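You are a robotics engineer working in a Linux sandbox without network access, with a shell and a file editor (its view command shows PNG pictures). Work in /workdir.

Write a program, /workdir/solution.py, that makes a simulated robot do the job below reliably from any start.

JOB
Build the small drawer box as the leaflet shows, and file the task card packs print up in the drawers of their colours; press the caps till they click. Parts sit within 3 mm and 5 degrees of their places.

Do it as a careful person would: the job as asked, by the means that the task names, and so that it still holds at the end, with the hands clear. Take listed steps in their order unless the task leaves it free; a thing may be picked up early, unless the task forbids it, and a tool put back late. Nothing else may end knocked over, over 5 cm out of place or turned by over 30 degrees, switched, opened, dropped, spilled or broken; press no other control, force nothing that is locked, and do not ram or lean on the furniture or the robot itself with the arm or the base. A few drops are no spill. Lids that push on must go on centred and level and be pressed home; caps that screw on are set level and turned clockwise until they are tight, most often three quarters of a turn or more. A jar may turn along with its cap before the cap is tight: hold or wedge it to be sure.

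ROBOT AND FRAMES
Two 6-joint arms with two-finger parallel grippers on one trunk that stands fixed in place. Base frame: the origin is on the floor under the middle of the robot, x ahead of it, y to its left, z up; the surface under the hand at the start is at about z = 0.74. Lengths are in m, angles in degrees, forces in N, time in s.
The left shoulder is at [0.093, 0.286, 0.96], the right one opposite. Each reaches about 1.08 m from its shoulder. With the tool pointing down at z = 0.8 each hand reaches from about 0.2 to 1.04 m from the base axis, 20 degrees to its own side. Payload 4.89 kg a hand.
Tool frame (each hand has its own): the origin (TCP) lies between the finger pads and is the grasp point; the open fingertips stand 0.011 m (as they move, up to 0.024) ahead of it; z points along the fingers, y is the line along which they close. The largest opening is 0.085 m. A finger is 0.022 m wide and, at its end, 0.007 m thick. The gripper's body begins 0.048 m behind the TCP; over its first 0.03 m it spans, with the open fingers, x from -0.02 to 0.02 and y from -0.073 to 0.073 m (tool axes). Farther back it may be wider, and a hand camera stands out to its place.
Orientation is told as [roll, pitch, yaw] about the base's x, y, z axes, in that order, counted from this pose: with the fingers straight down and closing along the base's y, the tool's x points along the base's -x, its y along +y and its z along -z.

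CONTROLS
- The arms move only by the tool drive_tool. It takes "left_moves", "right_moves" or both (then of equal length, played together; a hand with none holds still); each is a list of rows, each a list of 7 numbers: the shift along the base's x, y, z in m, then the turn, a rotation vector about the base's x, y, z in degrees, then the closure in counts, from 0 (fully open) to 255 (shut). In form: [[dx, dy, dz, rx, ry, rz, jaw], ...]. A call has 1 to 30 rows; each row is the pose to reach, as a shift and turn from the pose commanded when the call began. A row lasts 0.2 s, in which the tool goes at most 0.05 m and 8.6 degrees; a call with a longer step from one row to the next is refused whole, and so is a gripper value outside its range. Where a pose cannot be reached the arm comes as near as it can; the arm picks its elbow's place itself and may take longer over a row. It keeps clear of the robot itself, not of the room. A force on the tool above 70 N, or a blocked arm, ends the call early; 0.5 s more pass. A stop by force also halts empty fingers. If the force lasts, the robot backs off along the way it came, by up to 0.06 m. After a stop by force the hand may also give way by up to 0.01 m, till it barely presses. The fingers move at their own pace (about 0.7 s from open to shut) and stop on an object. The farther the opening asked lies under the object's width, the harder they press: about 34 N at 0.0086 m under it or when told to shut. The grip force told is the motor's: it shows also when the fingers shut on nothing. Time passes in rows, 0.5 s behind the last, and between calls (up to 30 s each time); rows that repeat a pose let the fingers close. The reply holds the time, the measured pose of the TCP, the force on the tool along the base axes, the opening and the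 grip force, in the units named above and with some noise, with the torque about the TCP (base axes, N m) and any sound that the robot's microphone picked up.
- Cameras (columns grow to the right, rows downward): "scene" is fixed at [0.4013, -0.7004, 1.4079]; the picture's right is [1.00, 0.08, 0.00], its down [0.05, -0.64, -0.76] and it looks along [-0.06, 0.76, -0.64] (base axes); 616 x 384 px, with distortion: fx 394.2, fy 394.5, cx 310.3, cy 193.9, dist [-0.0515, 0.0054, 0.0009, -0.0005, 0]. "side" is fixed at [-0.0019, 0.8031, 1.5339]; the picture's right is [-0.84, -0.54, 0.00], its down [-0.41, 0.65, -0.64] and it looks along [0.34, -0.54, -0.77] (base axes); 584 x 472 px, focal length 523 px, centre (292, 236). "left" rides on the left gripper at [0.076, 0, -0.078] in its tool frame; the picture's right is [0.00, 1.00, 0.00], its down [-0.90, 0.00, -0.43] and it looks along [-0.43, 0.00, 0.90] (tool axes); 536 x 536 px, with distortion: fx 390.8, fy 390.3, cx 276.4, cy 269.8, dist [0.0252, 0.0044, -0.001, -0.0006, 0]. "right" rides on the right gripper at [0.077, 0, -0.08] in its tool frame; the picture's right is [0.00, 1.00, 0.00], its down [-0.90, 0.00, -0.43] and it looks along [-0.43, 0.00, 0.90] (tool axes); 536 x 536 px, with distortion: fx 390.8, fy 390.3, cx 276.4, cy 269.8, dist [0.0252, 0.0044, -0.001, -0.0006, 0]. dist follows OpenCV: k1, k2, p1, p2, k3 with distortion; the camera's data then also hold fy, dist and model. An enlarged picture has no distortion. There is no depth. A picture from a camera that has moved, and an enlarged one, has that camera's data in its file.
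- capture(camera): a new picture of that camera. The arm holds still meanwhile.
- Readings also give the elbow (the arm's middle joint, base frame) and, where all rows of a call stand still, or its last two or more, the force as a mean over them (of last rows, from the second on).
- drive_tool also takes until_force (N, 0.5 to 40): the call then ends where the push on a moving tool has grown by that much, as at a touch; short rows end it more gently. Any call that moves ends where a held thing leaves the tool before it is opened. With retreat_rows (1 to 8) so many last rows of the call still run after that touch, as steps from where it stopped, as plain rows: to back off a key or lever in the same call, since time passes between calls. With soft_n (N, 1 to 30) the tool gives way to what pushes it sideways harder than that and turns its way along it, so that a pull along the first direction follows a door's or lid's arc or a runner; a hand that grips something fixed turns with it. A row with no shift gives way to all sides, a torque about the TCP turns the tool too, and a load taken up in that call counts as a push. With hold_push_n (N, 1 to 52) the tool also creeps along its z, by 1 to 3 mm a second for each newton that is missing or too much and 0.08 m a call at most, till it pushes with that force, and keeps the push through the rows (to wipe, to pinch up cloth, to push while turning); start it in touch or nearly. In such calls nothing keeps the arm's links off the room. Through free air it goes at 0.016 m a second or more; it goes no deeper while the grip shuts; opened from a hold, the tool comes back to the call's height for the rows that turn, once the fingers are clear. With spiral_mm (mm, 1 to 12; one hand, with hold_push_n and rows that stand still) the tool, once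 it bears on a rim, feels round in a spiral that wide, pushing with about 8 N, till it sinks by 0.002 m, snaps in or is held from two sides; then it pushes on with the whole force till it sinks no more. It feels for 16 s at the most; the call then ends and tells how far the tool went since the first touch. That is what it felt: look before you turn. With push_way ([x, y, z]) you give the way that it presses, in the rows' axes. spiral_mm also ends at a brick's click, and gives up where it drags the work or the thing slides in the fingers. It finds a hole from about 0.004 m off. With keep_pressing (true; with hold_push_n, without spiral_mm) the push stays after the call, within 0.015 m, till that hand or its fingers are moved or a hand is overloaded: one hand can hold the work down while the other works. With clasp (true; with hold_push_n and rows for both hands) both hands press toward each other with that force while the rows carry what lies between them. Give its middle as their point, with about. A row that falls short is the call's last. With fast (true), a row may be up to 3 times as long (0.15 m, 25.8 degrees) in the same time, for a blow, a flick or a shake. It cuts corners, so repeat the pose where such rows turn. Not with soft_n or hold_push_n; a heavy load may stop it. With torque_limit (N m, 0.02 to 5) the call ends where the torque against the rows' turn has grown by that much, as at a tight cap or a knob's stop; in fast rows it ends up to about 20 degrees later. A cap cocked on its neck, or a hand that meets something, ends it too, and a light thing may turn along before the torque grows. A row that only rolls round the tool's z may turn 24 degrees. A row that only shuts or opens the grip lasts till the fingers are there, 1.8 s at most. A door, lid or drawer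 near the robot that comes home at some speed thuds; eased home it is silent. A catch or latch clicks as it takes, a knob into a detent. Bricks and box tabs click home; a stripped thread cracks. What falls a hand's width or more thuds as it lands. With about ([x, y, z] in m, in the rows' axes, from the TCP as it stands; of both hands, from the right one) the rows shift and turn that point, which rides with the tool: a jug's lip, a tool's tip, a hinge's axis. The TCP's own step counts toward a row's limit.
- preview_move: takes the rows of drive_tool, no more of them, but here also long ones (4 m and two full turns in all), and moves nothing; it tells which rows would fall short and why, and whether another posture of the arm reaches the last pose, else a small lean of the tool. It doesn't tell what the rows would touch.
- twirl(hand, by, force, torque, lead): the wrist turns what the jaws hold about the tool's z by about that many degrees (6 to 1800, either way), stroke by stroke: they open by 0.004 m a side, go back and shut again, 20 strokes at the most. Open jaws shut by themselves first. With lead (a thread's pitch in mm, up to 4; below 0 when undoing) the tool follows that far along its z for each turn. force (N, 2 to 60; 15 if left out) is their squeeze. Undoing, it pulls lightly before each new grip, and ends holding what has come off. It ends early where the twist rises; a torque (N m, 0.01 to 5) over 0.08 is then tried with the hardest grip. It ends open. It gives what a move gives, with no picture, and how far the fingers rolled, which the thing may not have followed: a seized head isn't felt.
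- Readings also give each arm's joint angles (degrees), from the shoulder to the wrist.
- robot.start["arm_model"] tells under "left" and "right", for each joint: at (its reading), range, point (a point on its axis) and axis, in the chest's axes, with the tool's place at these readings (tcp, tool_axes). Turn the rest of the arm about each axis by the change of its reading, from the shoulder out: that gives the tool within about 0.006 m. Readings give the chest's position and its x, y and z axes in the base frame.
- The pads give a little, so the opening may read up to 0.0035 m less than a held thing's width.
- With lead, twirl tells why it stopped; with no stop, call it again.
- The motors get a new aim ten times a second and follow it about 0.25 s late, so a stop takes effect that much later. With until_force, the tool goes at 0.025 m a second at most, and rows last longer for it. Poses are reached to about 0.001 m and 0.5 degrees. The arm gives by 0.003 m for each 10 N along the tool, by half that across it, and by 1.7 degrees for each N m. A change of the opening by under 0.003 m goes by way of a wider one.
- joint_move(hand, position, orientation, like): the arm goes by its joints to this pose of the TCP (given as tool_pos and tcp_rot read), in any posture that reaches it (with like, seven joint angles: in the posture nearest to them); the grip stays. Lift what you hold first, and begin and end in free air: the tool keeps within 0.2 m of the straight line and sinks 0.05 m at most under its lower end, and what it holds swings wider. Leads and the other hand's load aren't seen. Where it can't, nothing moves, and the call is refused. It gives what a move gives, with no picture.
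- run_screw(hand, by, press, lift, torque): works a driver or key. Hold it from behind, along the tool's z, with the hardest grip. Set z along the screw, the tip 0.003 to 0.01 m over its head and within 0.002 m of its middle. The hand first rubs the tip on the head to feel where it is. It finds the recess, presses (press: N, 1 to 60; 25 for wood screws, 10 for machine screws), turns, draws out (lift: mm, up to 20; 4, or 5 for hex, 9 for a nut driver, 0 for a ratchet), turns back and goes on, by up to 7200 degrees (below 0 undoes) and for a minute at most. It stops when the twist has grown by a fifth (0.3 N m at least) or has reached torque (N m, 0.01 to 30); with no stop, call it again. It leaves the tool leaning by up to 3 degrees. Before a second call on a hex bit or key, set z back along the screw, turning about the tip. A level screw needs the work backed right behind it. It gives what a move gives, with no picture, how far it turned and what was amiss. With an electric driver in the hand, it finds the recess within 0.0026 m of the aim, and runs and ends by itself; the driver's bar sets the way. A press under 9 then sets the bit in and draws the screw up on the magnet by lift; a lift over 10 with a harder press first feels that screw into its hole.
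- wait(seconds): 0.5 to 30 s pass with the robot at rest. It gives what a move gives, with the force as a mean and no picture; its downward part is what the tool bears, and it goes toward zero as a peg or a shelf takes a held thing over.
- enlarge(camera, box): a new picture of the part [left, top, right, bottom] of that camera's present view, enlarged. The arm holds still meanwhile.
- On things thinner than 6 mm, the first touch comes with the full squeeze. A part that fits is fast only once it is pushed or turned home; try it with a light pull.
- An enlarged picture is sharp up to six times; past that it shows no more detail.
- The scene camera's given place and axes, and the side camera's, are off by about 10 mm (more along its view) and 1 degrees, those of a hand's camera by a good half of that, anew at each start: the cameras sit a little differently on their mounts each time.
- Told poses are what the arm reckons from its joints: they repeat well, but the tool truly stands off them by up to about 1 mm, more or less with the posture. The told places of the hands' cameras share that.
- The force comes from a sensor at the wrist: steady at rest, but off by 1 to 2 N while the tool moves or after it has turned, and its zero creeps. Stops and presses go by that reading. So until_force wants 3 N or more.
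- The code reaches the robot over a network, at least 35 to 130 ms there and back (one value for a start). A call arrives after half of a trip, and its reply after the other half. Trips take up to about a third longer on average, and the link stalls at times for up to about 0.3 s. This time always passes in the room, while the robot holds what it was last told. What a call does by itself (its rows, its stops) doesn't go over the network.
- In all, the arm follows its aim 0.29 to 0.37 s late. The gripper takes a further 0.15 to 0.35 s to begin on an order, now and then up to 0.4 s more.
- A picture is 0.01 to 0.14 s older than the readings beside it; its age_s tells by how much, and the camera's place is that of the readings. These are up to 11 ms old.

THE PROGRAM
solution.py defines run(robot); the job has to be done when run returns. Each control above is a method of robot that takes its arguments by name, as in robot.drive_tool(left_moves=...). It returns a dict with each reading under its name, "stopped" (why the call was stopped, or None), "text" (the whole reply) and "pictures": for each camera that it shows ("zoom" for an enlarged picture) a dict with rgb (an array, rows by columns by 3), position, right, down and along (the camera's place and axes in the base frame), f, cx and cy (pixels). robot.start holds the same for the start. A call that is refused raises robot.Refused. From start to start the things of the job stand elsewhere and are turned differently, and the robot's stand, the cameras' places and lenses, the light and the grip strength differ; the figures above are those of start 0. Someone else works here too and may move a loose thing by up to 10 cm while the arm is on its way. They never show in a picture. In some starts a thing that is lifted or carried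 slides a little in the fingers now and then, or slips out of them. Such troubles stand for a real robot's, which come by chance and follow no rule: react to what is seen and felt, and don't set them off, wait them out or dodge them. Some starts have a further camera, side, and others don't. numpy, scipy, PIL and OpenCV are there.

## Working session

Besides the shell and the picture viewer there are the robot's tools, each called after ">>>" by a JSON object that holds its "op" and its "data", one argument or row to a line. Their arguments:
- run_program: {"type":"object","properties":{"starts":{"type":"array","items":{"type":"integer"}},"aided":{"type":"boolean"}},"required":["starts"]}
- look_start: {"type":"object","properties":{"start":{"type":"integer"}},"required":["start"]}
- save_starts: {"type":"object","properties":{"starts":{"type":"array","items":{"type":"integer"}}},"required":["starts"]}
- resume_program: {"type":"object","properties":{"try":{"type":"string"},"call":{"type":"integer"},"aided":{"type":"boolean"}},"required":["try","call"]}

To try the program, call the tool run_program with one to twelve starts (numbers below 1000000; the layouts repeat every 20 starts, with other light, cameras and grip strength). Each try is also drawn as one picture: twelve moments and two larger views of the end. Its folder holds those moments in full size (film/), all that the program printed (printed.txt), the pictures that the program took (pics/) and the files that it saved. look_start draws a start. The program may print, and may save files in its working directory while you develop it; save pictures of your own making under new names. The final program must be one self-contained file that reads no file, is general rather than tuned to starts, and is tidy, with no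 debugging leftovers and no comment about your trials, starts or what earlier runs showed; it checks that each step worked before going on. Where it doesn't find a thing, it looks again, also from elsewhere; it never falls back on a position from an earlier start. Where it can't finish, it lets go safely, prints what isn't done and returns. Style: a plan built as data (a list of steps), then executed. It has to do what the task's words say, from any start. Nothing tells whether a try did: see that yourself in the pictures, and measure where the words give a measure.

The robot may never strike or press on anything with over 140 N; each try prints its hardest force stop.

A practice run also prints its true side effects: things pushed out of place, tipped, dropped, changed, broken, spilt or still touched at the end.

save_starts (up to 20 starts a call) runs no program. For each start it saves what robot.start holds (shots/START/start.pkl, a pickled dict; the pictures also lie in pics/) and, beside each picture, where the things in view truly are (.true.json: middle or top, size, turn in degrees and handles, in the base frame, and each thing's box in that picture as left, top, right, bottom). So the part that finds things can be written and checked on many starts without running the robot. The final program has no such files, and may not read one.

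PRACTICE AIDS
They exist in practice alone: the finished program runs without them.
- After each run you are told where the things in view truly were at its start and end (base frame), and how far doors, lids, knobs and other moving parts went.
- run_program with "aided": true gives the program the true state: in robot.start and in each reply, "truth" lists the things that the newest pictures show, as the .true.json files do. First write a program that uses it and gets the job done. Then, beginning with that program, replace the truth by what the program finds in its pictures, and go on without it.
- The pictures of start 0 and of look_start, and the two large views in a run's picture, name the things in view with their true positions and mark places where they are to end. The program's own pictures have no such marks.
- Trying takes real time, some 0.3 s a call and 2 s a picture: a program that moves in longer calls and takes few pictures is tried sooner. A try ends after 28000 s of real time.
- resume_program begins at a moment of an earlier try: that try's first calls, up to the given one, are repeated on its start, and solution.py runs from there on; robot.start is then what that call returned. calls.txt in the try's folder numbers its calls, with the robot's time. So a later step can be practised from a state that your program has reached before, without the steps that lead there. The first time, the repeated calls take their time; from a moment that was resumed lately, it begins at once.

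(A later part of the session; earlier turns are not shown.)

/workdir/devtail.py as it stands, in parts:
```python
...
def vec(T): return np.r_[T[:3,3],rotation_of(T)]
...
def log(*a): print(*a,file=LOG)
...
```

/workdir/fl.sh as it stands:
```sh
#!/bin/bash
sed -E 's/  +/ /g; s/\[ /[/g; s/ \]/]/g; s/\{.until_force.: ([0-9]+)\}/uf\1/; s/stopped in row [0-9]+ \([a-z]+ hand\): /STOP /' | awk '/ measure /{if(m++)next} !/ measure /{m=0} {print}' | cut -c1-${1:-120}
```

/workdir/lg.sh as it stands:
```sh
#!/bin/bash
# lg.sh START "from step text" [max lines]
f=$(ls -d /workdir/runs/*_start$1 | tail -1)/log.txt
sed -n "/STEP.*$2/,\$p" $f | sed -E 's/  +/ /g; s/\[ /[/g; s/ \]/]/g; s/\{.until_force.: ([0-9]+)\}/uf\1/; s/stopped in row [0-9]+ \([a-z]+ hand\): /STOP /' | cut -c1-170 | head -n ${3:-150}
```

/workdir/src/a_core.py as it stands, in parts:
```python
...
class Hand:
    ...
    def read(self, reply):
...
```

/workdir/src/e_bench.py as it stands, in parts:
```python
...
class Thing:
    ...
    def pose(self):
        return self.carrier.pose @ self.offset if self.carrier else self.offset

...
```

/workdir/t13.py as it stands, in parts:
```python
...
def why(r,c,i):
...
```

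>>> {"op": "run_program", "data": {
  "starts": [32,35,17,18,19,20,21,22],
  "aided": true
}}

```text
start 32: the program ran to its end; ended at 2225 s after 1325 calls; force stops 0; side effects: none; picture: runs/039_start32/film.png
truly, at the start (base frame, m): drawer box frame middle [0.471, 0.067, 0.818], turned -176.0 degrees; side panel middle [0.485, -0.124, 0.81], turned -90.0 degrees; side panel middle [0.485, -0.204, 0.81], turned -90.0 degrees; back panel middle [0.485, -0.162, 0.81], turned -90.0 degrees; green card drawer middle [0.273, 0.082, 0.754], turned -12.0 degrees; green task card pack middle [0.247, -0.473, 0.749], turned 69.0 degrees; green task card pack middle [0.324, -0.192, 0.755], turned -28.0 degrees; yellow card drawer middle [0.265, 0.431, 0.76], turned -72.0 degrees; yellow task card pack middle [0.337, -0.278, 0.755], turned -94.0 degrees; yellow task card pack middle [0.364, -0.464, 0.749], turned -78.0 degrees; pink card drawer middle [0.449, 0.392, 0.76], turned -94.0 degrees; pink task card pack middle [0.299, -0.378, 0.755], turned 102.0 degrees; pink task card pack middle [0.339, -0.067, 0.752], turned 98.0 degrees; blue card drawer middle [0.291, 0.23, 0.76], turned -90.0 degrees; blue task card pack middle [0.239, -0.288, 0.755], turned -94.0 degrees; blue task card pack middle [0.25, -0.037, 0.749], turned 0.0 degrees
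truly, at the end (base frame, m): drawer box frame middle [0.445, 0.065, 0.818], turned -90.0 degrees; side panel middle [0.445, 0.12, 0.816], turned -89.0 degrees; side panel middle [0.446, 0.011, 0.816], turned 90.0 degrees; back panel middle [0.493, 0.066, 0.816], turned 0.0 degrees; green card drawer middle [0.438, 0.065, 0.766], turned -90.0 degrees; green task card pack middle [0.447, 0.09, 0.765], turned -90.0 degrees; green task card pack middle [0.446, 0.04, 0.765], turned -90.0 degrees; yellow card drawer middle [0.437, 0.064, 0.799], turned -90.0 degrees; yellow task card pack middle [0.444, 0.038, 0.798], turned -90.0 degrees; yellow task card pack middle [0.444, 0.09, 0.798], turned -89.0 degrees; pink card drawer middle [0.437, 0.065, 0.832], turned -89.0 degrees; pink task card pack middle [0.444, 0.039, 0.831], turned -90.0 degrees; pink task card pack middle [0.444, 0.09, 0.831], turned -89.0 degrees; blue card drawer middle [0.438, 0.065, 0.865], turned -89.0 degrees; blue task card pack middle [0.445, 0.041, 0.864], turned -89.0 degrees; blue task card pack middle [0.446, 0.09, 0.864], turned -89.0 degrees
While trying to find the parts: a frame is not to be seen.
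While trying to find the parts: a frame is not to be seen.
While trying to find the parts: a frame is not to be seen.
While trying to slide in the left side panel: something slipped out of the right hand.
While trying to slide in the left side panel: something slipped out of the right hand.
While trying to slide in the left side panel: something slipped out of the right hand.
While trying to slide in the left side panel: the side panel does not lie where it was put.
While trying to slide in the left side panel: the side panel does not lie where it was put.
While trying to slide in the left side panel: the side panel does not lie where it was put.
While trying to start the pink drawer on its runners: something slipped out of the left hand.
While trying to start the pink drawer on its runners: something slipped out of the left hand.
While trying to press on cap 4: something slipped out of the left hand.
The box is built and the packs are filed.

start 35: the program ran to its end; ended at 1955 s after 1108 calls; force stops 0; side effects: none; picture: runs/039_start35/film.png
truly, at the start (base frame, m): drawer box frame middle [0.463, 0.024, 0.818], turned -177.0 degrees; side panel middle [0.535, -0.124, 0.81], turned -90.0 degrees; side panel middle [0.535, -0.204, 0.81], turned -90.0 degrees; back panel middle [0.535, -0.162, 0.81], turned -90.0 degrees; green card drawer middle [0.487, 0.181, 0.76], turned 12.0 degrees; green task card pack middle [0.341, -0.269, 0.755], turned 101.0 degrees; green task card pack middle [0.42, -0.207, 0.755], turned -88.0 degrees; yellow card drawer middle [0.305, 0.354, 0.76], turned -93.0 degrees; yellow task card pack middle [0.277, -0.177, 0.755], turned -90.0 degrees; yellow task card pack middle [0.34, -0.473, 0.749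], turned -55.0 degrees; pink card drawer middle [0.466, 0.38, 0.76], turned -90.0 degrees; pink task card pack middle [0.306, -0.071, 0.753], turned 116.0 degrees; pink task card pack middle [0.539, -0.408, 0.753], turned 93.0 degrees; blue card drawer middle [0.341, 0.23, 0.76], turned -90.0 degrees; blue task card pack middle [0.298, 0.018, 0.749], turned -149.0 degrees; blue task card pack middle [0.507, -0.269, 0.755], turned 169.0 degrees
truly, at the end (base frame, m): drawer box frame middle [0.525, 0.014, 0.818], turned -87.0 degrees; side panel middle [0.522, 0.069, 0.816], turned -87.0 degrees; side panel middle [0.528, -0.04, 0.816], turned 93.0 degrees; back panel middle [0.572, 0.017, 0.816], turned 3.0 degrees; green card drawer middle [0.518, 0.015, 0.766], turned -87.0 degrees; green task card pack middle [0.527, 0.04, 0.765], turned -87.0 degrees; green task card pack middle [0.528, -0.01, 0.765], turned -88.0 degrees; yellow card drawer middle [0.517, 0.014, 0.799], turned -87.0 degrees; yellow task card pack middle [0.525, -0.011, 0.798], turned -88.0 degrees; yellow task card pack middle [0.524, 0.04, 0.798], turned -87.0 degrees; pink card drawer middle [0.517, 0.014, 0.832], turned -87.0 degrees; pink task card pack middle [0.523, 0.04, 0.831], turned -86.0 degrees; pink task card pack middle [0.525, -0.012, 0.831], turned -88.0 degrees; blue card drawer middle [0.516, 0.014, 0.865], turned -87.0 degrees; blue task card pack middle [0.526, -0.011, 0.864], turned -88.0 degrees; blue task card pack middle [0.524, 0.04, 0.864], turned -87.0 degrees
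While trying to press on cap 4: the cap does not click.
While trying to press on cap 4: the cap does not click.
While trying to press on cap 4: the cap does not click.
While trying to press on cap 4: the cap is not where it was seen.
While trying to press on cap 4: the cap does not click.
While trying to press on cap 4: the cap lies otherwise than it seemed.
While trying to press on cap 4: the cap does not click.
While trying to press on cap 4: the cap does not click.
Not done: press on cap 4.

start 17: the program ran to its end; ended at 1816 s after 939 calls; force stops 0; side effects: none; picture: runs/039_start17/film.png
truly, at the start (base frame, m): drawer box frame middle [0.514, 0.05, 0.818], turned -87.0 degrees; side panel middle [0.535, -0.074, 0.81], turned -90.0 degrees; side panel middle [0.535, -0.154, 0.81], turned -90.0 degrees; back panel middle [0.535, -0.112, 0.81], turned -90.0 degrees; green card drawer middle [0.482, 0.277, 0.76], turned -89.0 degrees; green task card pack middle [0.286, -0.25, 0.755], turned 173.0 degrees; green task card pack middle [0.42, -0.157, 0.755], turned -88.0 degrees; yellow card drawer middle [0.319, 0.371, 0.76], turned 9.0 degrees; yellow task card pack middle [0.3, 0.013, 0.749], turned -61.0 degrees; yellow task card pack middle [0.42, -0.309, 0.755], turned -88.0 degrees; pink card drawer middle [0.479, 0.427, 0.76], turned -89.0 degrees; pink task card pack middle [0.409, -0.419, 0.749], turned 29.0 degrees; pink task card pack middle [0.278, -0.159, 0.755], turned 114.0 degrees; blue card drawer middle [0.346, 0.204, 0.76], turned 113.0 degrees; blue task card pack middle [0.318, -0.354, 0.754], turned 28.0 degrees; blue task card pack middle [0.377, -0.245, 0.755], turned -106.0 degrees
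truly, at the end (base frame, m): drawer box frame middle [0.513, 0.069, 0.818], turned -91.0 degrees; side panel middle [0.514, 0.124, 0.816], turned -91.0 degrees; side panel middle [0.513, 0.015, 0.816], turned 89.0 degrees; back panel middle [0.561, 0.069, 0.816], turned 0.0 degrees; green card drawer middle [0.506, 0.069, 0.766], turned -91.0 degrees; green task card pack middle [0.515, 0.094, 0.765], turned -91.0 degrees; green task card pack middle [0.514, 0.044, 0.765], turned -92.0 degrees; yellow card drawer middle [0.505, 0.069, 0.799], turned -91.0 degrees; yellow task card pack middle [0.511, 0.044, 0.798], turned -91.0 degrees; yellow task card pack middle [0.513, 0.094, 0.798], turned -91.0 degrees; pink card drawer middle [0.505, 0.07, 0.832], turned -91.0 degrees; pink task card pack middle [0.512, 0.045, 0.831], turned -92.0 degrees; blue card drawer middle [0.504, 0.069, 0.865], turned -90.0 degrees; blue task card pack middle [0.514, 0.044, 0.864], turned -91.0 degrees; box top middle [0.513, 0.07, 0.896], turned 89.0 degrees; corner cap middle [0.555, 0.01, 0.894], turned -43.0 degrees
While trying to press on cap 3: the cap lies otherwise than it seemed.
While trying to press on cap 3: the cap does not click.
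While trying to press on cap 3: the cap lies otherwise than it seemed.
While trying to press on cap 3: the cap does not click.
While trying to press on cap 3: the cap lies otherwise than it seemed.
While trying to press on cap 4: the cap is out of reach.
While trying to press on cap 4: the cap is out of reach.
While trying to press on cap 4: the cap is out of reach.
While trying to press on cap 4: the cap is out of reach.
While trying to press on cap 4: the cap is out of reach.
While trying to press on cap 4: the cap is out of reach.
While trying to press on cap 4: the cap is out of reach.
While trying to press on cap 4: the cap is out of reach.
Not done: press on cap 4.

start 18: the program ran to its end; ended at 1390 s after 837 calls; force stops 0; side effects: none; picture: runs/039_start18/film.png
truly, at the start (base frame, m): drawer box frame middle [0.583, 0.2, 0.818], turned -81.0 degrees; side panel middle [0.635, 0.026, 0.81], turned -90.0 degrees; side panel middle [0.635, -0.054, 0.81], turned -90.0 degrees; back panel middle [0.635, -0.012, 0.81], turned -90.0 degrees; green card drawer middle [0.793, 0.498, 0.754], turned -177.0 degrees; green task card pack middle [0.465, -0.15, 0.755], turned 36.0 degrees; green task card pack middle [0.41, 0.18, 0.749], turned -51.0 degrees; yellow card drawer middle [0.4, 0.521, 0.76], turned -54.0 degrees; yellow task card pack middle [0.373, 0.041, 0.755], turned -10.0 degrees; yellow task card pack middle [0.509, -0.268, 0.753], turned -178.0 degrees; pink card drawer middle [0.566, 0.53, 0.76], turned -90.0 degrees; pink task card pack middle [0.433, -0.334, 0.749], turned -170.0 degrees; pink task card pack middle [0.542, 0.074, 0.753], turned -94.0 degrees; blue card drawer middle [0.397, 0.312, 0.76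], turned -104.0 degrees; blue task card pack middle [0.513, -0.022, 0.755], turned 106.0 degrees; blue task card pack middle [0.554, -0.108, 0.755], turned -94.0 degrees
truly, at the end (base frame, m): drawer box frame middle [0.642, 0.19, 0.818], turned -90.0 degrees; side panel middle [0.642, 0.135, 0.816], turned 90.0 degrees; side panel middle [0.643, 0.244, 0.816], turned -90.0 degrees; back panel middle [0.69, 0.19, 0.816], turned 180.0 degrees; green card drawer middle [0.633, 0.19, 0.766], turned -90.0 degrees; green task card pack middle [0.641, 0.216, 0.765], turned -90.0 degrees; green task card pack middle [0.641, 0.164, 0.765], turned -91.0 degrees; yellow card drawer middle [0.633, 0.19, 0.799], turned -91.0 degrees; yellow task card pack middle [0.64, 0.216, 0.798], turned -90.0 degrees; yellow task card pack middle [0.639, 0.164, 0.798], turned -91.0 degrees; pink card drawer middle [0.634, 0.19, 0.832], turned -90.0 degrees; pink task card pack middle [0.641, 0.164, 0.831], turned -90.0 degrees; pink task card pack middle [0.643, 0.215, 0.831], turned -89.0 degrees; blue card drawer middle [0.633, 0.189, 0.865], turned -90.0 degrees; blue task card pack middle [0.642, 0.215, 0.864], turned -91.0 degrees; blue task card pack middle [0.642, 0.164, 0.864], turned -91.0 degrees
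While trying to start the green drawer on its runners: the green drawer is not where it was seen.
While trying to press on cap 4: the cap is not where it was seen.
The box is built and the packs are filed.

start 19: the program ran to its end; ended at 1341 s after 861 calls; force stops 0; side effects: none; picture: runs/039_start19/film.png
truly, at the start (base frame, m): drawer box frame middle [0.549, -0.034, 0.818], turned -97.0 degrees; side panel middle [0.535, -0.174, 0.81], turned -90.0 degrees; side panel middle [0.535, -0.254, 0.81], turned -90.0 degrees; back panel middle [0.535, -0.212, 0.81], turned -90.0 degrees; green card drawer middle [0.455, 0.16, 0.76], turned -171.0 degrees; green task card pack middle [0.589, -0.324, 0.755], turned -5.0 degrees; green task card pack middle [0.266, -0.179, 0.753], turned -180.0 degrees; yellow card drawer middle [0.334, 0.363, 0.76], turned -80.0 degrees; yellow task card pack middle [0.382, -0.078, 0.749], turned -44.0 degrees; yellow task card pack middle [0.426, -0.472, 0.752], turned 73.0 degrees; pink card drawer middle [0.466, 0.33, 0.76], turned -90.0 degrees; pink task card pack middle [0.303, -0.416, 0.755], turned 56.0 degrees; pink task card pack middle [0.301, 0.033, 0.749], turned -40.0 degrees; blue card drawer middle [0.311, 0.174, 0.76], turned 166.0 degrees; blue task card pack middle [0.509, -0.318, 0.755], turned -127.0 degrees; blue task card pack middle [0.298, -0.284, 0.755], turned 127.0 degrees
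truly, at the end (base frame, m): drawer box frame middle [0.505, -0.033, 0.818], turned -90.0 degrees; side panel middle [0.505, 0.022, 0.816], turned -90.0 degrees; side panel middle [0.505, -0.087, 0.816], turned 90.0 degrees; back panel middle [0.552, -0.033, 0.816], turned 0.0 degrees; green card drawer middle [0.496, -0.033, 0.766], turned -90.0 degrees; green task card pack middle [0.504, -0.058, 0.765], turned -91.0 degrees; green task card pack middle [0.505, -0.007, 0.765], turned -90.0 degrees; yellow card drawer middle [0.496, -0.032, 0.799], turned -90.0 degrees; yellow task card pack middle [0.505, -0.057, 0.798], turned -90.0 degrees; yellow task card pack middle [0.504, -0.006, 0.798], turned -89.0 degrees; pink card drawer middle [0.497, -0.033, 0.832], turned -90.0 degrees; pink task card pack middle [0.505, -0.008, 0.831], turned -90.0 degrees; pink task card pack middle [0.504, -0.058, 0.831], turned -91.0 degrees; blue card drawer middle [0.497, -0.033, 0.865], turned -90.0 degrees; blue task card pack middle [0.506, -0.058, 0.864], turned -91.0 degrees; blue task card pack middle [0.506, -0.007, 0.864], turned -90.0 degrees
While trying to start the green drawer on its runners: the green drawer is not where it was seen.
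While trying to start the green drawer on its runners: something slipped out of the left hand.
While trying to file yellow pack 2: something slipped out of the right hand.
The box is built and the packs are filed.

start 20: the program ran to its end; ended at 711 s after 358 calls; force stops 0; side effects: none; picture: runs/039_start20/film.png
truly, at the start (base frame, m): drawer box frame middle [0.465, 0.111, 0.818], turned -79.0 degrees; side panel middle [0.485, -0.024, 0.81], turned -90.0 degrees; side panel middle [0.485, -0.104, 0.81], turned -90.0 degrees; back panel middle [0.485, -0.062, 0.81], turned -90.0 degrees; green card drawer middle [0.459, 0.341, 0.76], turned -52.0 degrees; green task card pack middle [0.36, -0.317, 0.752], turned -93.0 degrees; green task card pack middle [0.317, -0.106, 0.755], turned -67.0 degrees; yellow card drawer middle [0.26, 0.545, 0.76], turned 12.0 degrees; yellow task card pack middle [0.275, -0.031, 0.755], turned -92.0 degrees; yellow task card pack middle [0.37, -0.259, 0.755], turned -88.0 degrees; pink card drawer middle [0.416, 0.48, 0.76], turned -90.0 degrees; pink task card pack middle [0.248, -0.242, 0.755], turned -159.0 degrees; pink task card pack middle [0.295, 0.045, 0.752], turned 127.0 degrees; blue card drawer middle [0.289, 0.359, 0.76], turned 86.0 degrees; blue task card pack middle [0.243, 0.19, 0.749], turned 143.0 degrees; blue task card pack middle [0.37, -0.183, 0.755], turned -88.0 degrees
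truly, at the end (base frame, m): drawer box frame middle [0.42, 0.151, 0.818], turned -90.0 degrees; side panel middle [0.419, 0.097, 0.816], turned 90.0 degrees; side panel middle [0.507, 0.072, 0.77], turned -50.0 degrees; back panel middle [0.467, 0.152, 0.816], turned 0.0 degrees; green card drawer middle [0.459, 0.341, 0.76], turned -52.0 degrees; green task card pack middle [0.36, -0.317, 0.752], turned -93.0 degrees; green task card pack middle [0.317, -0.106, 0.755], turned -67.0 degrees; yellow card drawer middle [0.26, 0.545, 0.76], turned 12.0 degrees; yellow task card pack middle [0.275, -0.031, 0.755], turned -92.0 degrees; yellow task card pack middle [0.37, -0.259, 0.755], turned -88.0 degrees; pink card drawer middle [0.416, 0.48, 0.76], turned -90.0 degrees; pink task card pack middle [0.248, -0.242, 0.755], turned -159.0 degrees; pink task card pack middle [0.295, 0.045, 0.752], turned 127.0 degrees; blue card drawer middle [0.289, 0.359, 0.76], turned 86.0 degrees; blue task card pack middle [0.605, 0.511, 0.749], turned -82.0 degrees; blue task card pack middle [0.37, -0.183, 0.755], turned -88.0 degrees
While trying to stand the frame with its front to the robot: the blue pack is not where it was seen.
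While trying to slide in the left side panel: something slipped out of the right hand.
While trying to slide in the left side panel: the side panel is out of reach.
While trying to slide in the left side panel: the side panel is out of reach.
While trying to slide in the left side panel: the side panel is out of reach.
While trying to slide in the left side panel: the side panel is out of reach.
While trying to slide in the left side panel: the side panel is out of reach.
While trying to slide in the left side panel: the side panel is out of reach.
While trying to slide in the left side panel: the side panel is out of reach.
While trying to slide in the left side panel: the side panel is out of reach.
While trying to slide in the left side panel: the side panel is out of reach.
While trying to slide in the left side panel: the side panel is out of reach.
Not done: slide in the left side panel; start the green drawer on its runners; file green pack 1; file green pack 2; centre green pack 1; centre green pack 2; shut the green drawer; start the yellow drawer on its runners; file yellow pack 1; file yellow pack 2; centre yellow pack 1; centre yellow pack 2; shut the yellow drawer; start the pink drawer on its runners; file pink pack 1; file pink pack 2; centre pink pack 1; centre pink pack 2; shut the pink drawer; start the blue drawer on its runners; file blue pack 1; file blue pack 2; centre blue pack 1; centre blue pack 2; shut the blue drawer; set the top plate on the pins; press on cap 1; press on cap 2; press on cap 3; press on cap 4.

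start 21: the program ran to its end; ended at 1283 s after 770 calls; force stops 0; side effects: none; picture: runs/039_start21/film.png
truly, at the start (base frame, m): drawer box frame middle [0.417, -0.002, 0.818], turned -32.0 degrees; side panel middle [0.485, -0.174, 0.81], turned -90.0 degrees; side panel middle [0.485, -0.254, 0.81], turned -90.0 degrees; back panel middle [0.485, -0.212, 0.81], turned -90.0 degrees; green card drawer middle [0.416, 0.18, 0.76], turned -90.0 degrees; green task card pack middle [0.275, -0.333, 0.755], turned -92.0 degrees; green task card pack middle [0.28, -0.551, 0.749], turned 73.0 degrees; yellow card drawer middle [0.265, 0.37, 0.76], turned 123.0 degrees; yellow task card pack middle [0.261, 0.033, 0.749], turned -21.0 degrees; yellow task card pack middle [0.228, -0.23, 0.755], turned -87.0 degrees; pink card drawer middle [0.419, 0.399, 0.76], turned -96.0 degrees; pink task card pack middle [0.388, -0.31, 0.755], turned 81.0 degrees; pink task card pack middle [0.355, -0.129, 0.753], turned 100.0 degrees; blue card drawer middle [0.291, 0.18, 0.76], turned -90.0 degrees; blue task card pack middle [0.378, -0.485, 0.752], turned 136.0 degrees; blue task card pack middle [0.242, -0.076, 0.749], turned -142.0 degrees
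truly, at the end (base frame, m): drawer box frame middle [0.477, -0.001, 0.818], turned -90.0 degrees; side panel middle [0.477, 0.053, 0.816], turned -90.0 degrees; side panel middle [0.477, -0.056, 0.816], turned 90.0 degrees; back panel middle [0.525, -0.001, 0.816], turned 0.0 degrees; green card drawer middle [0.468, -0.001, 0.766], turned -90.0 degrees; green task card pack middle [0.477, -0.026, 0.765], turned -90.0 degrees; green task card pack middle [0.477, 0.024, 0.765], turned -89.0 degrees; yellow card drawer middle [0.468, -0.001, 0.799], turned -90.0 degrees; yellow task card pack middle [0.476, -0.026, 0.798], turned -90.0 degrees; yellow task card pack middle [0.476, 0.025, 0.798], turned -89.0 degrees; pink card drawer middle [0.469, -0.001, 0.832], turned -90.0 degrees; pink task card pack middle [0.477, -0.026, 0.831], turned -91.0 degrees; pink task card pack middle [0.477, 0.024, 0.831], turned -90.0 degrees; blue card drawer middle [0.468, -0.001, 0.865], turned -90.0 degrees; blue task card pack middle [0.477, 0.024, 0.864], turned -90.0 degrees; blue task card pack middle [0.477, -0.025, 0.864], turned -90.0 degrees
The box is built and the packs are filed.

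start 22: the program ran to its end; ended at 1766 s after 1037 calls; force stops 0; side effects: none; picture: runs/039_start22/film.png
truly, at the start (base frame, m): drawer box frame middle [0.472, 0.089, 0.818], turned -77.0 degrees; side panel middle [0.485, -0.074, 0.81], turned -90.0 degrees; side panel middle [0.485, -0.154, 0.81], turned -90.0 degrees; back panel middle [0.485, -0.112, 0.81], turned -90.0 degrees; green card drawer middle [0.416, 0.28, 0.76], turned -90.0 degrees; green task card pack middle [0.266, 0.073, 0.749], turned 122.0 degrees; green task card pack middle [0.524, -0.25, 0.755], turned 38.0 degrees; yellow card drawer middle [0.455, 0.476, 0.76], turned 94.0 degrees; yellow task card pack middle [0.302, -0.012, 0.749], turned 77.0 degrees; yellow task card pack middle [0.232, -0.434, 0.749], turned 150.0 degrees; pink card drawer middle [0.663, 0.432, 0.754], turned 174.0 degrees; pink task card pack middle [0.211, -0.274, 0.753], turned 11.0 degrees; pink task card pack middle [0.271, -0.075, 0.755], turned -87.0 degrees; blue card drawer middle [0.271, 0.237, 0.76], turned -19.0 degrees; blue task card pack middle [0.266, -0.193, 0.755], turned 83.0 degrees; blue task card pack middle [0.423, -0.239, 0.755], turned -79.0 degrees
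truly, at the end (base frame, m): drawer box frame middle [0.491, 0.098, 0.818], turned -89.0 degrees; side panel middle [0.492, 0.044, 0.816], turned 91.0 degrees; side panel middle [0.49, 0.153, 0.816], turned -89.0 degrees; back panel middle [0.538, 0.099, 0.816], turned 1.0 degrees; green card drawer middle [0.483, 0.098, 0.766], turned -89.0 degrees; green task card pack middle [0.492, 0.124, 0.765], turned -89.0 degrees; green task card pack middle [0.493, 0.073, 0.765], turned -91.0 degrees; yellow card drawer middle [0.482, 0.098, 0.799], turned -89.0 degrees; yellow task card pack middle [0.49, 0.073, 0.798], turned -90.0 degrees; yellow task card pack middle [0.489, 0.123, 0.798], turned -89.0 degrees; pink card drawer middle [0.482, 0.097, 0.832], turned -89.0 degrees; pink task card pack middle [0.49, 0.072, 0.831], turned -89.0 degrees; pink task card pack middle [0.489, 0.122, 0.831], turned -88.0 degrees; blue card drawer middle [0.483, 0.097, 0.865], turned -89.0 degrees; blue task card pack middle [0.494, 0.072, 0.864], turned -90.0 degrees; blue task card pack middle [0.493, 0.124, 0.864], turned -89.0 degrees
While trying to file green pack 1: the green pack is not to be seen in its place.
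While trying to press on cap 4: the cap is out of reach.
While trying to press on cap 4: the cap is not where it was seen.
While trying to press on cap 4: the cap lies otherwise than it seemed.
While trying to press on cap 4: the cap is out of reach.
While trying to press on cap 4: the cap is not where it was seen.
While trying to press on cap 4: the cap is not where it was seen.
While trying to press on cap 4: the cap is not where it was seen.
While trying to press on cap 4: the cap is out of reach.
Not done: press on cap 4.
```

```bash
cd /workdir; ./lg.sh 35 "press on cap 4" 900 | ./fl.sh 135 | grep -v "route\|approach\|rise\|refine\|feel_in.*uf10\|feel_in.*uf8\|release\|lift\|TRACE \|free the\|find what" | sed 's/the force on the tool.*//' | sed -n '1,48p'
```

```text
STEP press on cap 4 t=1719 cpu=137 call=781
 fit780 close_look id cap s=0.98 n=84 d=[0.2 0.3 0.2 -0. -3.3 -0.] at [314.3 468.4 747.7] tilt 90
 fit789 stays cap v[164] s=0.75 n=63 d=[0.1 -1.3 0.4 0.2 -0.2 -0.1] at [314.2 468.8 746.1]
 #790 take l [313. 488.6 766.4] F[-0.3 0.2 -0.2] g15.6 
 RESCUE cap tilt 90 -> 0 tool 30 -> 60 gap 16
 fit790 measure cap v[165] s=0.94 n=44 d=[0.1 1.6 0.2 0.6 -0. 0.] at [484.6 69.5 926.9]
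 fit797 aim frame v[166] s=0.95 n=200 d=[0.2 0.4 -0.1 0. -0. -0.1] at [525.2 14.7 739.6]
 #800 feel_in l [463.8 79.6 910.3] F[-0.3 0.1 -0.2] g15.6 uf5 
 #801 press_cap l [463.3 79.8 907.3] F[0.8 -0.2 1.2] g15.6 uf14 STOP 
 #802 press_cap l [463.4 79.8 907.3] F[0.1 -0.2 0.8] g15.6 uf8 STOP 
 #803 press_cap l [463.4 79.7 907.4] F[-0.5 0.5 0.6] g15.6 uf8 STOP 
 FAIL press on cap 4 : Setback('the cap does not click') ['press_cap:1972']
 #807 put_back l [312.9 489.2 766.4] F[-0.5 1. 6.5] g15.6 uf8 
 PREVIEW ['left_moves'] 18 left hand would fall short: row 9, 10, 11, 12, 13, 14, 15, 16, 17, 18 (row 9: the arm would meet the robot's
 PREVIEW ['left_moves'] 21 left hand would fall short: row 17, 18, 19, 20, 21 (row 17: the arm would meet the robot's body; short by 0.
 TRACED cap False at [313.6 476.5 748.5] tilt 90 truth []
 fit820 spot id cap s=0.88 n=280 d=[-7.8 -0.1 4.5 -8.9 90.3 0.] at [314.1 468.2 747.5] tilt 91
 fit828 spot id cap s=0.99 n=163 d=[-0.7 0.6 0.5 2.9 -0.2 -0.] at [313.3 468.6 748.1] tilt 90
STEP press on cap 4 t=1856 cpu=148 call=830
 fit843 close_look id cap s=0.97 n=77 d=[-0.4 -0.5 0.1 0.1 -0. -0.] at [313.8 468.8 747.8] tilt 90
 fit858 stays cap v[174] s=0.79 n=71 d=[1.6 -0.1 0.3 0.1 0.4 0.1] at [313.9 469.1 745.8]
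 #839 take l [312.9 489.8 766.8] F[-0.1 0.4 -0.1] g15.6 
 RESCUE cap tilt 90 -> 0 tool 30 -> 60 gap 16
 fit859 measure cap v[175] s=0.96 n=55 d=[1.1 0.4 0.4 0.2 -3.2 0.1] at [487.7 68.1 927.4]
 fit866 aim frame v[176] s=0.94 n=192 d=[-0.1 -0.2 -0. -0.1 0. 0.] at [525. 14.8 739.6]
 #849 feel_in l [463.7 80.3 911.5] F[-0.4 0.1 -0.2] g15.3 uf5 
 #850 press_cap l [463. 80.2 907.4] F[0.5 -0.7 1.5] g15.3 uf14 STOP 
 #851 press_cap l [463.1 79.9 907.6] F[0.5 -0.1 1.1] g15.3 uf8 STOP 
 #852 press_cap l [463.3 79.8 907.6] F[0.1 0.1 1.2] g15.3 uf8 STOP 
 FAIL press on cap 4 : Setback('the cap does not click') ['press_cap:1972']
 #856 put_back l [313.3 490.5 766.3] F[-0.3 0.5 5.3] g15.3 uf8 
 PREVIEW ['left_moves'] 18 left hand would fall short: row 12, 13, 14, 15, 16, 17, 18 (row 12: the arm would meet the robot's body; sho
 PREVIEW ['left_moves'] 21 left hand would fall short: row 17, 18, 19, 20, 21 (row 17: the arm would meet the robot's body; short by 0.
 TRACED cap False at [314. 477. 748.] tilt 90 truth []
 fit903 spot id cap s=0.92 n=281 d=[-2.4 -7.5 4.3 -89.2 18.7 0.] at [314.2 469.2 747.3] tilt 91
 fit912 spot id cap s=0.99 n=180 d=[-1. -1.1 0.2 -0.7 -0.1 0.] at [313.5 469.4 748.5] tilt 92
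STEP press on cap 4 t=1982 cpu=162 call=879
 fit934 close_look id cap s=0.98 n=83 d=[1. -0.4 0.1 0.1 -0.7 0.] at [314.5 469.5 747.8] tilt 90
 fit942 stays cap v[184] s=0.80 n=67 d=[-0.1 1.3 0.2 -0.2 0.1 0.1] at [314.4 469.7 746.1]
 #888 take l [314. 489.8 766.9] F[-0.5 0.4 0.] g15.6 
 RESCUE cap tilt 90 -> 0 tool 30 -> 60 gap 16
 fit943 measure cap v[185] s=0.96 n=47 d=[-0.1 1.8 0.5 2.9 0.1 0.] at [488.3 67.6 926.6]
 fit950 aim frame v[186] s=0.93 n=196 d=[-0. -0.2 -0. -0. 0. -0.] at [524.9 14.8 739.6]
 #898 feel_in l [463.7 80. 911.2] F[0. 0.3 -0.1] g15.6 uf5 
 #899 press_cap l [464. 79.8 907.9] F[0.3 -0.4 1.9] g15.6 uf14 STOP 
 #900 press_cap l [463.1 79.6 907.8] F[0.6 0.1 2.] g15.6 uf8 STOP 
 #901 press_cap l [463.2 79.6 908.] F[0.3 0.3 0.9] g15.6 uf8 STOP 
 FAIL press on cap 4 : Setback('the cap does not click') ['press_cap:1972']
```

```bash
cd /workdir && F='route\|rise\|refine\|feel_in\|release\|lift\|TRACE\|free the\|find what\|PREVIEW\|press_cap l\|put_back\|aim'; ./lg.sh 17 "press on cap 3" 900 | ./fl.sh 125 | grep -v "$F\|approach" | sed 's/the force on the tool.*//' | sed -n '1,42p'; echo; ./lg.sh 22 "press on cap 4" 900 | ./fl.sh 125 | grep -v "$F" | sed 's/the force on the tool.*//' | sed -n '1,50p'
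```

```text
STEP press on cap 3 t=1480 cpu=111 call=721
 fit526 close_look id cap s=1.00 n=63 d=[-7.2 0.1 5.3 -0.5 89. -0.] at [453.9 511.8 747.5] tilt 90
 FAIL press on cap 3 : Setback('the cap lies otherwise than it seemed') ['press_cap:1959', 'fetch:1612', 'lay_aside:1597', '_
STEP press on cap 3 t=1509 cpu=125 call=725
 fit535 close_look id cap s=0.98 n=94 d=[0. 0.6 0.1 -0. -0.1 0.] at [453.9 511.9 748.] tilt 90
 fit550 stays cap v[149] s=0.96 n=94 d=[0.1 0. 0.4 -0. 0.3 -0.1] at [453.8 512.3 747.4]
 #734 take l [451.6 533.1 767.3] F[0.2 0. -0.4] g15.7 
 RESCUE cap tilt 90 -> 0 tool 30 -> 60 gap 16
 fit551 measure cap v[150] s=0.98 n=57 d=[-0.3 0.7 -0.4 0.1 0.7 -0.] at [477.2 7.4 925.9]
 FAIL press on cap 3 : Setback('the cap does not click') ['press_cap:1972']
STEP press on cap 3 t=1637 cpu=132 call=767
 fit581 close_look id cap s=0.99 n=69 d=[-2.7 -6.2 7.3 -80. 45.2 0.] at [454.2 512. 747.1] tilt 89
 FAIL press on cap 3 : Setback('the cap lies otherwise than it seemed') ['press_cap:1959', 'fetch:1612', 'lay_aside:1597', '_
STEP press on cap 3 t=1675 cpu=149 call=771
 fit589 close_look id cap s=0.99 n=93 d=[0.4 -0.1 0.4 0.7 -0.4 0.] at [454.1 512.4 747.5] tilt 90
 fit604 stays cap v[158] s=0.99 n=91 d=[0.7 -0.1 0.1 0.2 -0.2 0.] at [453.8 512.5 747.2]
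 #780 take l [450.5 533. 767.1] F[0.5 0. 0.1] g15.7 
 RESCUE cap tilt 90 -> 0 tool 30 -> 60 gap 16
 fit605 measure cap v[159] s=1.00 n=50 d=[-0.6 0.2 -0. -0.3 0.1 -0.] at [475.4 7.4 927.3]
 FAIL press on cap 3 : Setback('the cap does not click') ['press_cap:1972']
STEP press on cap 3 t=1795 cpu=156 call=813
 fit635 close_look id cap s=1.00 n=59 d=[3.9 5.4 7. 75.7 -44.5 -0.] at [453.7 512.3 747.2] tilt 90
 FAIL press on cap 3 : Setback('the cap lies otherwise than it seemed') ['press_cap:1959', 'fetch:1612', 'lay_aside:1597', '_
STEP press on cap 3 t=1832 cpu=173 call=817
 fit649 close_look id cap s=0.94 n=91 d=[-0.2 0.2 0.7 0.6 -0.5 -0.] at [453.4 513. 748.2] tilt 90
 fit658 stays cap v[167] s=0.85 n=69 d=[0.3 -0.2 -0.4 -0.2 0. -0.4] at [453.5 512.6 747.6]
 #826 take l [449.8 533.3 766.8] F[-0.6 0.4 -0.2] g15.7 
 RESCUE cap tilt 90 -> 0 tool 30 -> 60 gap 16
 fit659 measure cap v[168] s=1.00 n=39 d=[-0.7 0.3 0.2 -0.4 -0.2 -0.] at [476.4 7.9 903.1]
 fit667 check_seated cap v[170] s=0.98 n=87 d=[0.1 0.3 0.9 0.2 -0.1 -0.] at [470.5 10.3 887.5]
 SEAT press on cap 3 [59. -42.6 147.9 0.1 -0.2 -90.]
STEP press on cap 4 t=1883 cpu=176 call=841
 FAIL press on cap 4 : Setback('the cap is out of reach') ['press_cap:1959', 'fetch:1612', 'lay_aside:1601', 'lose:1441']
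STEP press on cap 4 t=1961 cpu=216 call=853
 FAIL press on cap 4 : Setback('the cap is out of reach') ['press_cap:1959', 'fetch:1612', 'lay_aside:1601', 'lose:1441']
STEP press on cap 4 t=2042 cpu=257 call=865
 FAIL press on cap 4 : Setback('the cap is out of reach') ['press_cap:1959', 'fetch:1612', 'lay_aside:1601', 'lose:1441']
STEP press on cap 4 t=2129 cpu=299 call=877
 FAIL press on cap 4 : Setback('the cap is out of reach') ['press_cap:1959', 'fetch:1612', 'lay_aside:1601', 'lose:1441']
STEP press on cap 4 t=2201 cpu=340 call=889
 FAIL press on cap 4 : Setback('the cap is out of reach') ['press_cap:1959', 'fetch:1612', 'lay_aside:1601', 'lose:1441']
STEP press on cap 4 t=2281 cpu=383 call=901

STEP press on cap 4 t=1786 cpu=140 call=849
 FAIL press on cap 4 : Setback('the cap is out of reach') ['press_cap:1959', 'fetch:1612', 'lay_aside:1601', 'lose:1441']
 fit631 spot id cap s=0.76 n=260 d=[0. -7.8 3.3 -90.1 -1.9 -0.] at [572.1 -569.8 746.3] tilt 90
 fit639 spot id cap s=0.74 n=127 d=[0.1 2.7 0.6 0.3 0.3 -0.] at [572.3 -569.1 743.7] tilt 90
 agree 1.00
STEP press on cap 4 t=1853 cpu=167 call=869
 fit657 close_look id cap s=0.66 n=61 d=[-6.9 2.4 5.8 -2. 91.5 -0.] at [565.3 -563.5 741.1] tilt 90
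 FAIL press on cap 4 : Setback('the cap is not where it was seen') ['press_cap:1959', 'fetch:1612', 'lay_aside:1597', '_tk:21
 fit691 spot id cap s=0.74 n=220 d=[0.4 -7.3 1.9 -89.9 -6.1 -0.] at [572.2 -569.3 744.9] tilt 90
 fit699 spot id cap s=0.77 n=129 d=[0.2 1.9 0.5 -0.1 0.3 0.] at [572.6 -568.8 743.] tilt 90
 agree 1.00
STEP press on cap 4 t=1917 cpu=190 call=891
 fit717 close_look id cap s=0.68 n=65 d=[-7.4 2.4 10.9 -5.8 92.3 -0.] at [564.9 -558.2 740.] tilt 90
 agree 1.00
 FAIL press on cap 4 : Setback('the cap lies otherwise than it seemed') ['press_cap:1959', 'fetch:1612', 'lay_aside:1597', '_
STEP press on cap 4 t=1951 cpu=204 call=896
 FAIL press on cap 4 : Setback('the cap is out of reach') ['press_cap:1959', 'fetch:1612', 'lay_aside:1601', 'lose:1441']
 fit751 spot id cap s=0.72 n=222 d=[-0.2 7.5 3. 89.9 7. 0.] at [572.1 -569.6 746.] tilt 90
 fit759 spot id cap s=0.76 n=127 d=[-0.4 -3. 1. 0.6 -0.2 -0.] at [572.7 -568.5 743.1] tilt 91
 agree 0.94
STEP press on cap 4 t=2021 cpu=226 call=915
 fit780 close_look id cap s=0.54 n=42 d=[0.4 -7.3 -4.5 -0.3 -4. -0.] at [573.2 -573.1 735.9] tilt 90
 FAIL press on cap 4 : Setback('the cap is not where it was seen') ['press_cap:1959', 'fetch:1612', 'lay_aside:1597', '_tk:21
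 fit807 spot id cap s=0.71 n=230 d=[-6.8 -0.5 3.1 5. 89.8 0.] at [565.2 -562.4 746.1] tilt 90
 fit831 spot id cap s=0.80 n=132 d=[1.1 7. 6.4 86.1 -5.3 0.] at [571.9 -555.8 745.5] tilt 90
 agree 1.00
STEP press on cap 4 t=2089 cpu=249 call=937
 fit837 close_look id cap s=0.68 n=44 d=[5.1 -7.4 8.4 -89.7 0.6 0.] at [564.6 -564.2 742.3] tilt 90
 agree 0.00
 FAIL press on cap 4 : Setback('the cap is not where it was seen') ['press_cap:1959', 'fetch:1608', '_tk:2147', 'take:1428', 
 agree 0.64
STEP press on cap 4 t=2125 cpu=260 call=953
 fit903 close_look id cap s=0.55 n=35 d=[7.4 7.7 7.6 79.4 -44.1 0.] at [688.3 -617. 831.4] tilt 90
 FAIL press on cap 4 : Setback('the cap is not where it was seen') ['press_cap:1959', 'fetch:1608', '_tk:2147', 'take:1428', 
 fit939 spot id cap s=0.66 n=265 d=[1.2 -0.5 -3.9 0.7 -0.3 0.] at [417.9 60.9 739.1] tilt 1
 fit967 spot id cap s=0.39 n=60 d=[8.8 -0.8 3.3 15.7 -88.7 -0.] at [788.7 592.8 746.3] tilt 90
 fit974 spot id cap s=0.59 n=85 d=[5.3 -5.2 5.7 -32.5 -84.1 -0.] at [774.5 -445.2 748.7] tilt 90
 fit984 spot id cap s=1.00 n=169 d=[-0.7 0.3 2.2 -0.4 0.2 0.] at [418.6 60.9 741.3] tilt 0
STEP press on cap 4 t=2249 cpu=279 call=1022
 FAIL press on cap 4 : Setback('the cap is out of reach') ['press_cap:1959', 'fetch:1612', 'lay_aside:1601', 'lose:1441']
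STEP take the hands away t=2334 cpu=319 call=1035
END t=2340 cpu=319 pics=229 {'preview_move': (268, 238), 'drive_tool': (540, 1413), 'capture': (109, 123), 'enlarge': (120, 1
```

```bash
cd /workdir && grep "spot id cap" runs/039_start22/log.txt | head -8 | ./fl.sh 130; grep "spot id cap" runs/039_start17/log.txt | head -8 | ./fl.sh 130; ./lg.sh 17 "press on cap 4" 14 | ./fl.sh 170; grep -h "TRACE " runs/039_start22/log.txt | head -3; ls runs/039_start22/film/
```

```text
 fit69 spot id cap s=0.95 n=296 d=[0.4 -0.4 4. 0.4 0.2 -0.] at [321.1 478.3 747.] tilt 0
 fit84 spot id cap s=0.88 n=217 d=[-1.2 -1.1 -1.7 -0.3 0.3 -0.] at [550.2 537.9 741.3] tilt 0
 fit99 spot id cap s=0.90 n=324 d=[-0.5 0.1 -3.3 0.1 -0.3 0.] at [564.9 210.8 739.7] tilt 0
 fit114 spot id cap s=0.63 n=216 d=[0.1 -0.9 -3.6 0.2 -0.6 0.] at [367.1 65.9 739.4] tilt 1
 fit135 spot id cap s=0.85 n=71 d=[-2.7 -6.6 6.4 -87.7 20.9 -0.] at [572.2 -568.4 749.4] tilt 90
 fit152 spot id cap s=0.56 n=44 d=[6.5 4.3 6.3 32.5 -83.9 0.] at [152. -562.5 749.3] tilt 90
 fit163 spot id cap s=0.70 n=186 d=[4.6 -10.2 6.7 -75. -49.2 -0.] at [722.9 -438.7 749.7] tilt 90
 fit188 spot id cap s=0.80 n=68 d=[3.7 4.7 6.5 88.1 -17. 0.] at [675.3 -615.9 749.5] tilt 90
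 fit71 spot id cap s=0.94 n=352 d=[-1.2 0.8 2.4 0.5 0.2 -0.] at [494.8 197.2 745.4] tilt 1
 fit89 spot id cap s=0.89 n=220 d=[2.4 7.7 1.9 90. -2.5 0.] at [446.5 518.9 744.9] tilt 90
 fit102 spot id cap s=0.92 n=128 d=[-0.7 2.8 -2.8 0.4 0. -0.] at [263.3 502.2 740.2] tilt 0
 fit116 spot id cap s=0.91 n=298 d=[-1.1 -0.2 -1.6 -0.1 0. -0.] at [610. 61.3 741.4] tilt 0
 fit140 spot id cap s=0.65 n=134 d=[1.7 -1. 5.8 6.4 -90. 0.] at [351. -357.6 748.8] tilt 90
 fit157 spot id cap s=0.57 n=40 d=[-7.9 -1.3 6.7 -2.1 89.9 -0.] at [735.8 -568.2 749.7] tilt 90
 fit167 spot id cap s=0.82 n=129 d=[-8.2 0.1 3.7 5.2 90.2 0.] at [622. -568. 746.7] tilt 90
 fit176 spot id cap s=0.57 n=214 d=[-1.1 0.6 0.9 -0.4 -0.6 0.] at [734. -436.9 743.9] tilt 1
STEP press on cap 4 t=1883 cpu=176 call=841
 FAIL press on cap 4 : Setback('the cap is out of reach') ['press_cap:1959', 'fetch:1612', 'lay_aside:1601', 'lose:1441']
STEP find what has moved t=1924 cpu=212 call=841
 #843 route l [614.9 54.6 1040.3] F[-1.9 -1.5 -1.2] g85.1 
 #846 route l [692.8 196.4 1040.4] F[-1.6 -2. -4.3] g85.1 
 #849 route l [613.7 5.9 1039.6] F[-2. -3.8 -4.7] g85.1 
 #852 route l [533.9 200.3 1040.2] F[-2.6 -3.2 -6.2] g85.1 
 TRACE 20 v[171, 172, 173, 174] cap
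 fit669 refine id cap s=0.90 n=341 d=[-3.7 5.2 7.7 71.1 58.9 -0.] at [610.6 60.6 739.2] tilt 0
 TRACED cap True at [610.6 60.6 746.7] tilt 0 truth []
STEP press on cap 4 t=1961 cpu=216 call=853
 FAIL press on cap 4 : Setback('the cap is out of reach') ['press_cap:1959', 'fetch:1612', 'lay_aside:1601', 'lose:1441']
STEP find what has moved t=2003 cpu=253 call=853
 #855 route l [534.8 199.6 1040.3] F[-2.7 -3.3 -5.6] g85.1 
  TRACE 20 v[173, 174, 175, 176] cap
  TRACE 20 v[180, 181, 182, 183] cap
  TRACE 20 v[187, 188, 189, 190] cap
00_0s.png
01_52s.png
02_111s.png
03_184s.png
04_272s.png
05_434s.png
06_606s.png
07_878s.png
08_1028s.png
09_1268s.png
10_1495s.png
11_1766s.png
```

```bash
cd /workdir && cat > /tmp/q.py <<'E'
exec(open('/workdir/t13.py').read().split("if __name__=='__main__':\n    for a")[0])
b,t=why('039_start17',853,20); print(vec(b.leaflet.pose),b.leaflet.pose[:3,:3])
import re
c=int(re.findall(r'STEP slide in the left.*call=(\d+)',open('/workdir/runs/039_start20/log.txt').read())[2])
for i in (3,4): why('039_start20',c,i)
E
python3 /tmp/q.py; grep "TRACE" runs/039_start20/log.txt | head -2; S=400 python3 sf.py 039_start17 v171 v172; cp v/a.jpg v/b1.jpg; S=400 python3 sf.py 039_start22 135;  cp v/a.jpg v/b2.jpg; python3 - <<'E'
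import cv2,numpy as np
a=[cv2.imread(f'/workdir/v/b{k}.jpg') for k in (1,2)]; cv2.imwrite('/workdir/v/a.jpg',np.hstack([x[:400] for x in a]))
E
```

```text
039_start17 cap [ 611.   61.  740.   -0.   -0. -123.] places [[560.0, 242.0], [536.0, 242.0], [465.0, -79.0]] grips 252
   {'top plate': 78, 'back panel': 6, 'reach': 36, 'frame': 14, 'leaflet': 11, 'table': 71}
  ways 0  ways 0  ways 0  6s
[650.86  -7.2  740.    47.77 -45.09 -77.98] [[ 0.06  0.5  -0.87]
 [-1.    0.03 -0.05]
 [ 0.    0.87  0.5 ]]
039_start20 side panel [420.  92. 752.  -0.  -0. -89.] places [[629.0, -113.0], [653.0, -124.0], [653.0, -148.0]] grips 314
   {'OK7/0': 12, 'OK7/15': 24, 'frame': 196, 'OK7/30': 16, 'OK7/45': 8, 'table': 4}
  ways 20  ways 20  8s
039_start20 side panel [456.  32. 766.   1.  96.  62.] places [[629.0, -113.0], [653.0, -124.0], [653.0, -148.0]] grips 314
   {'frame': 44, 'reach': 41, 'table': 73, 'leaflet': 2}
  ways 0  ways 0  2s
  TRACE 16 v[17, 18, 19, 20] blue pack
  TRACED blue pack True at [303.1 200.6 748.6] tilt 1 truth [([0.302, 0.201, 0.749], 0)]
```

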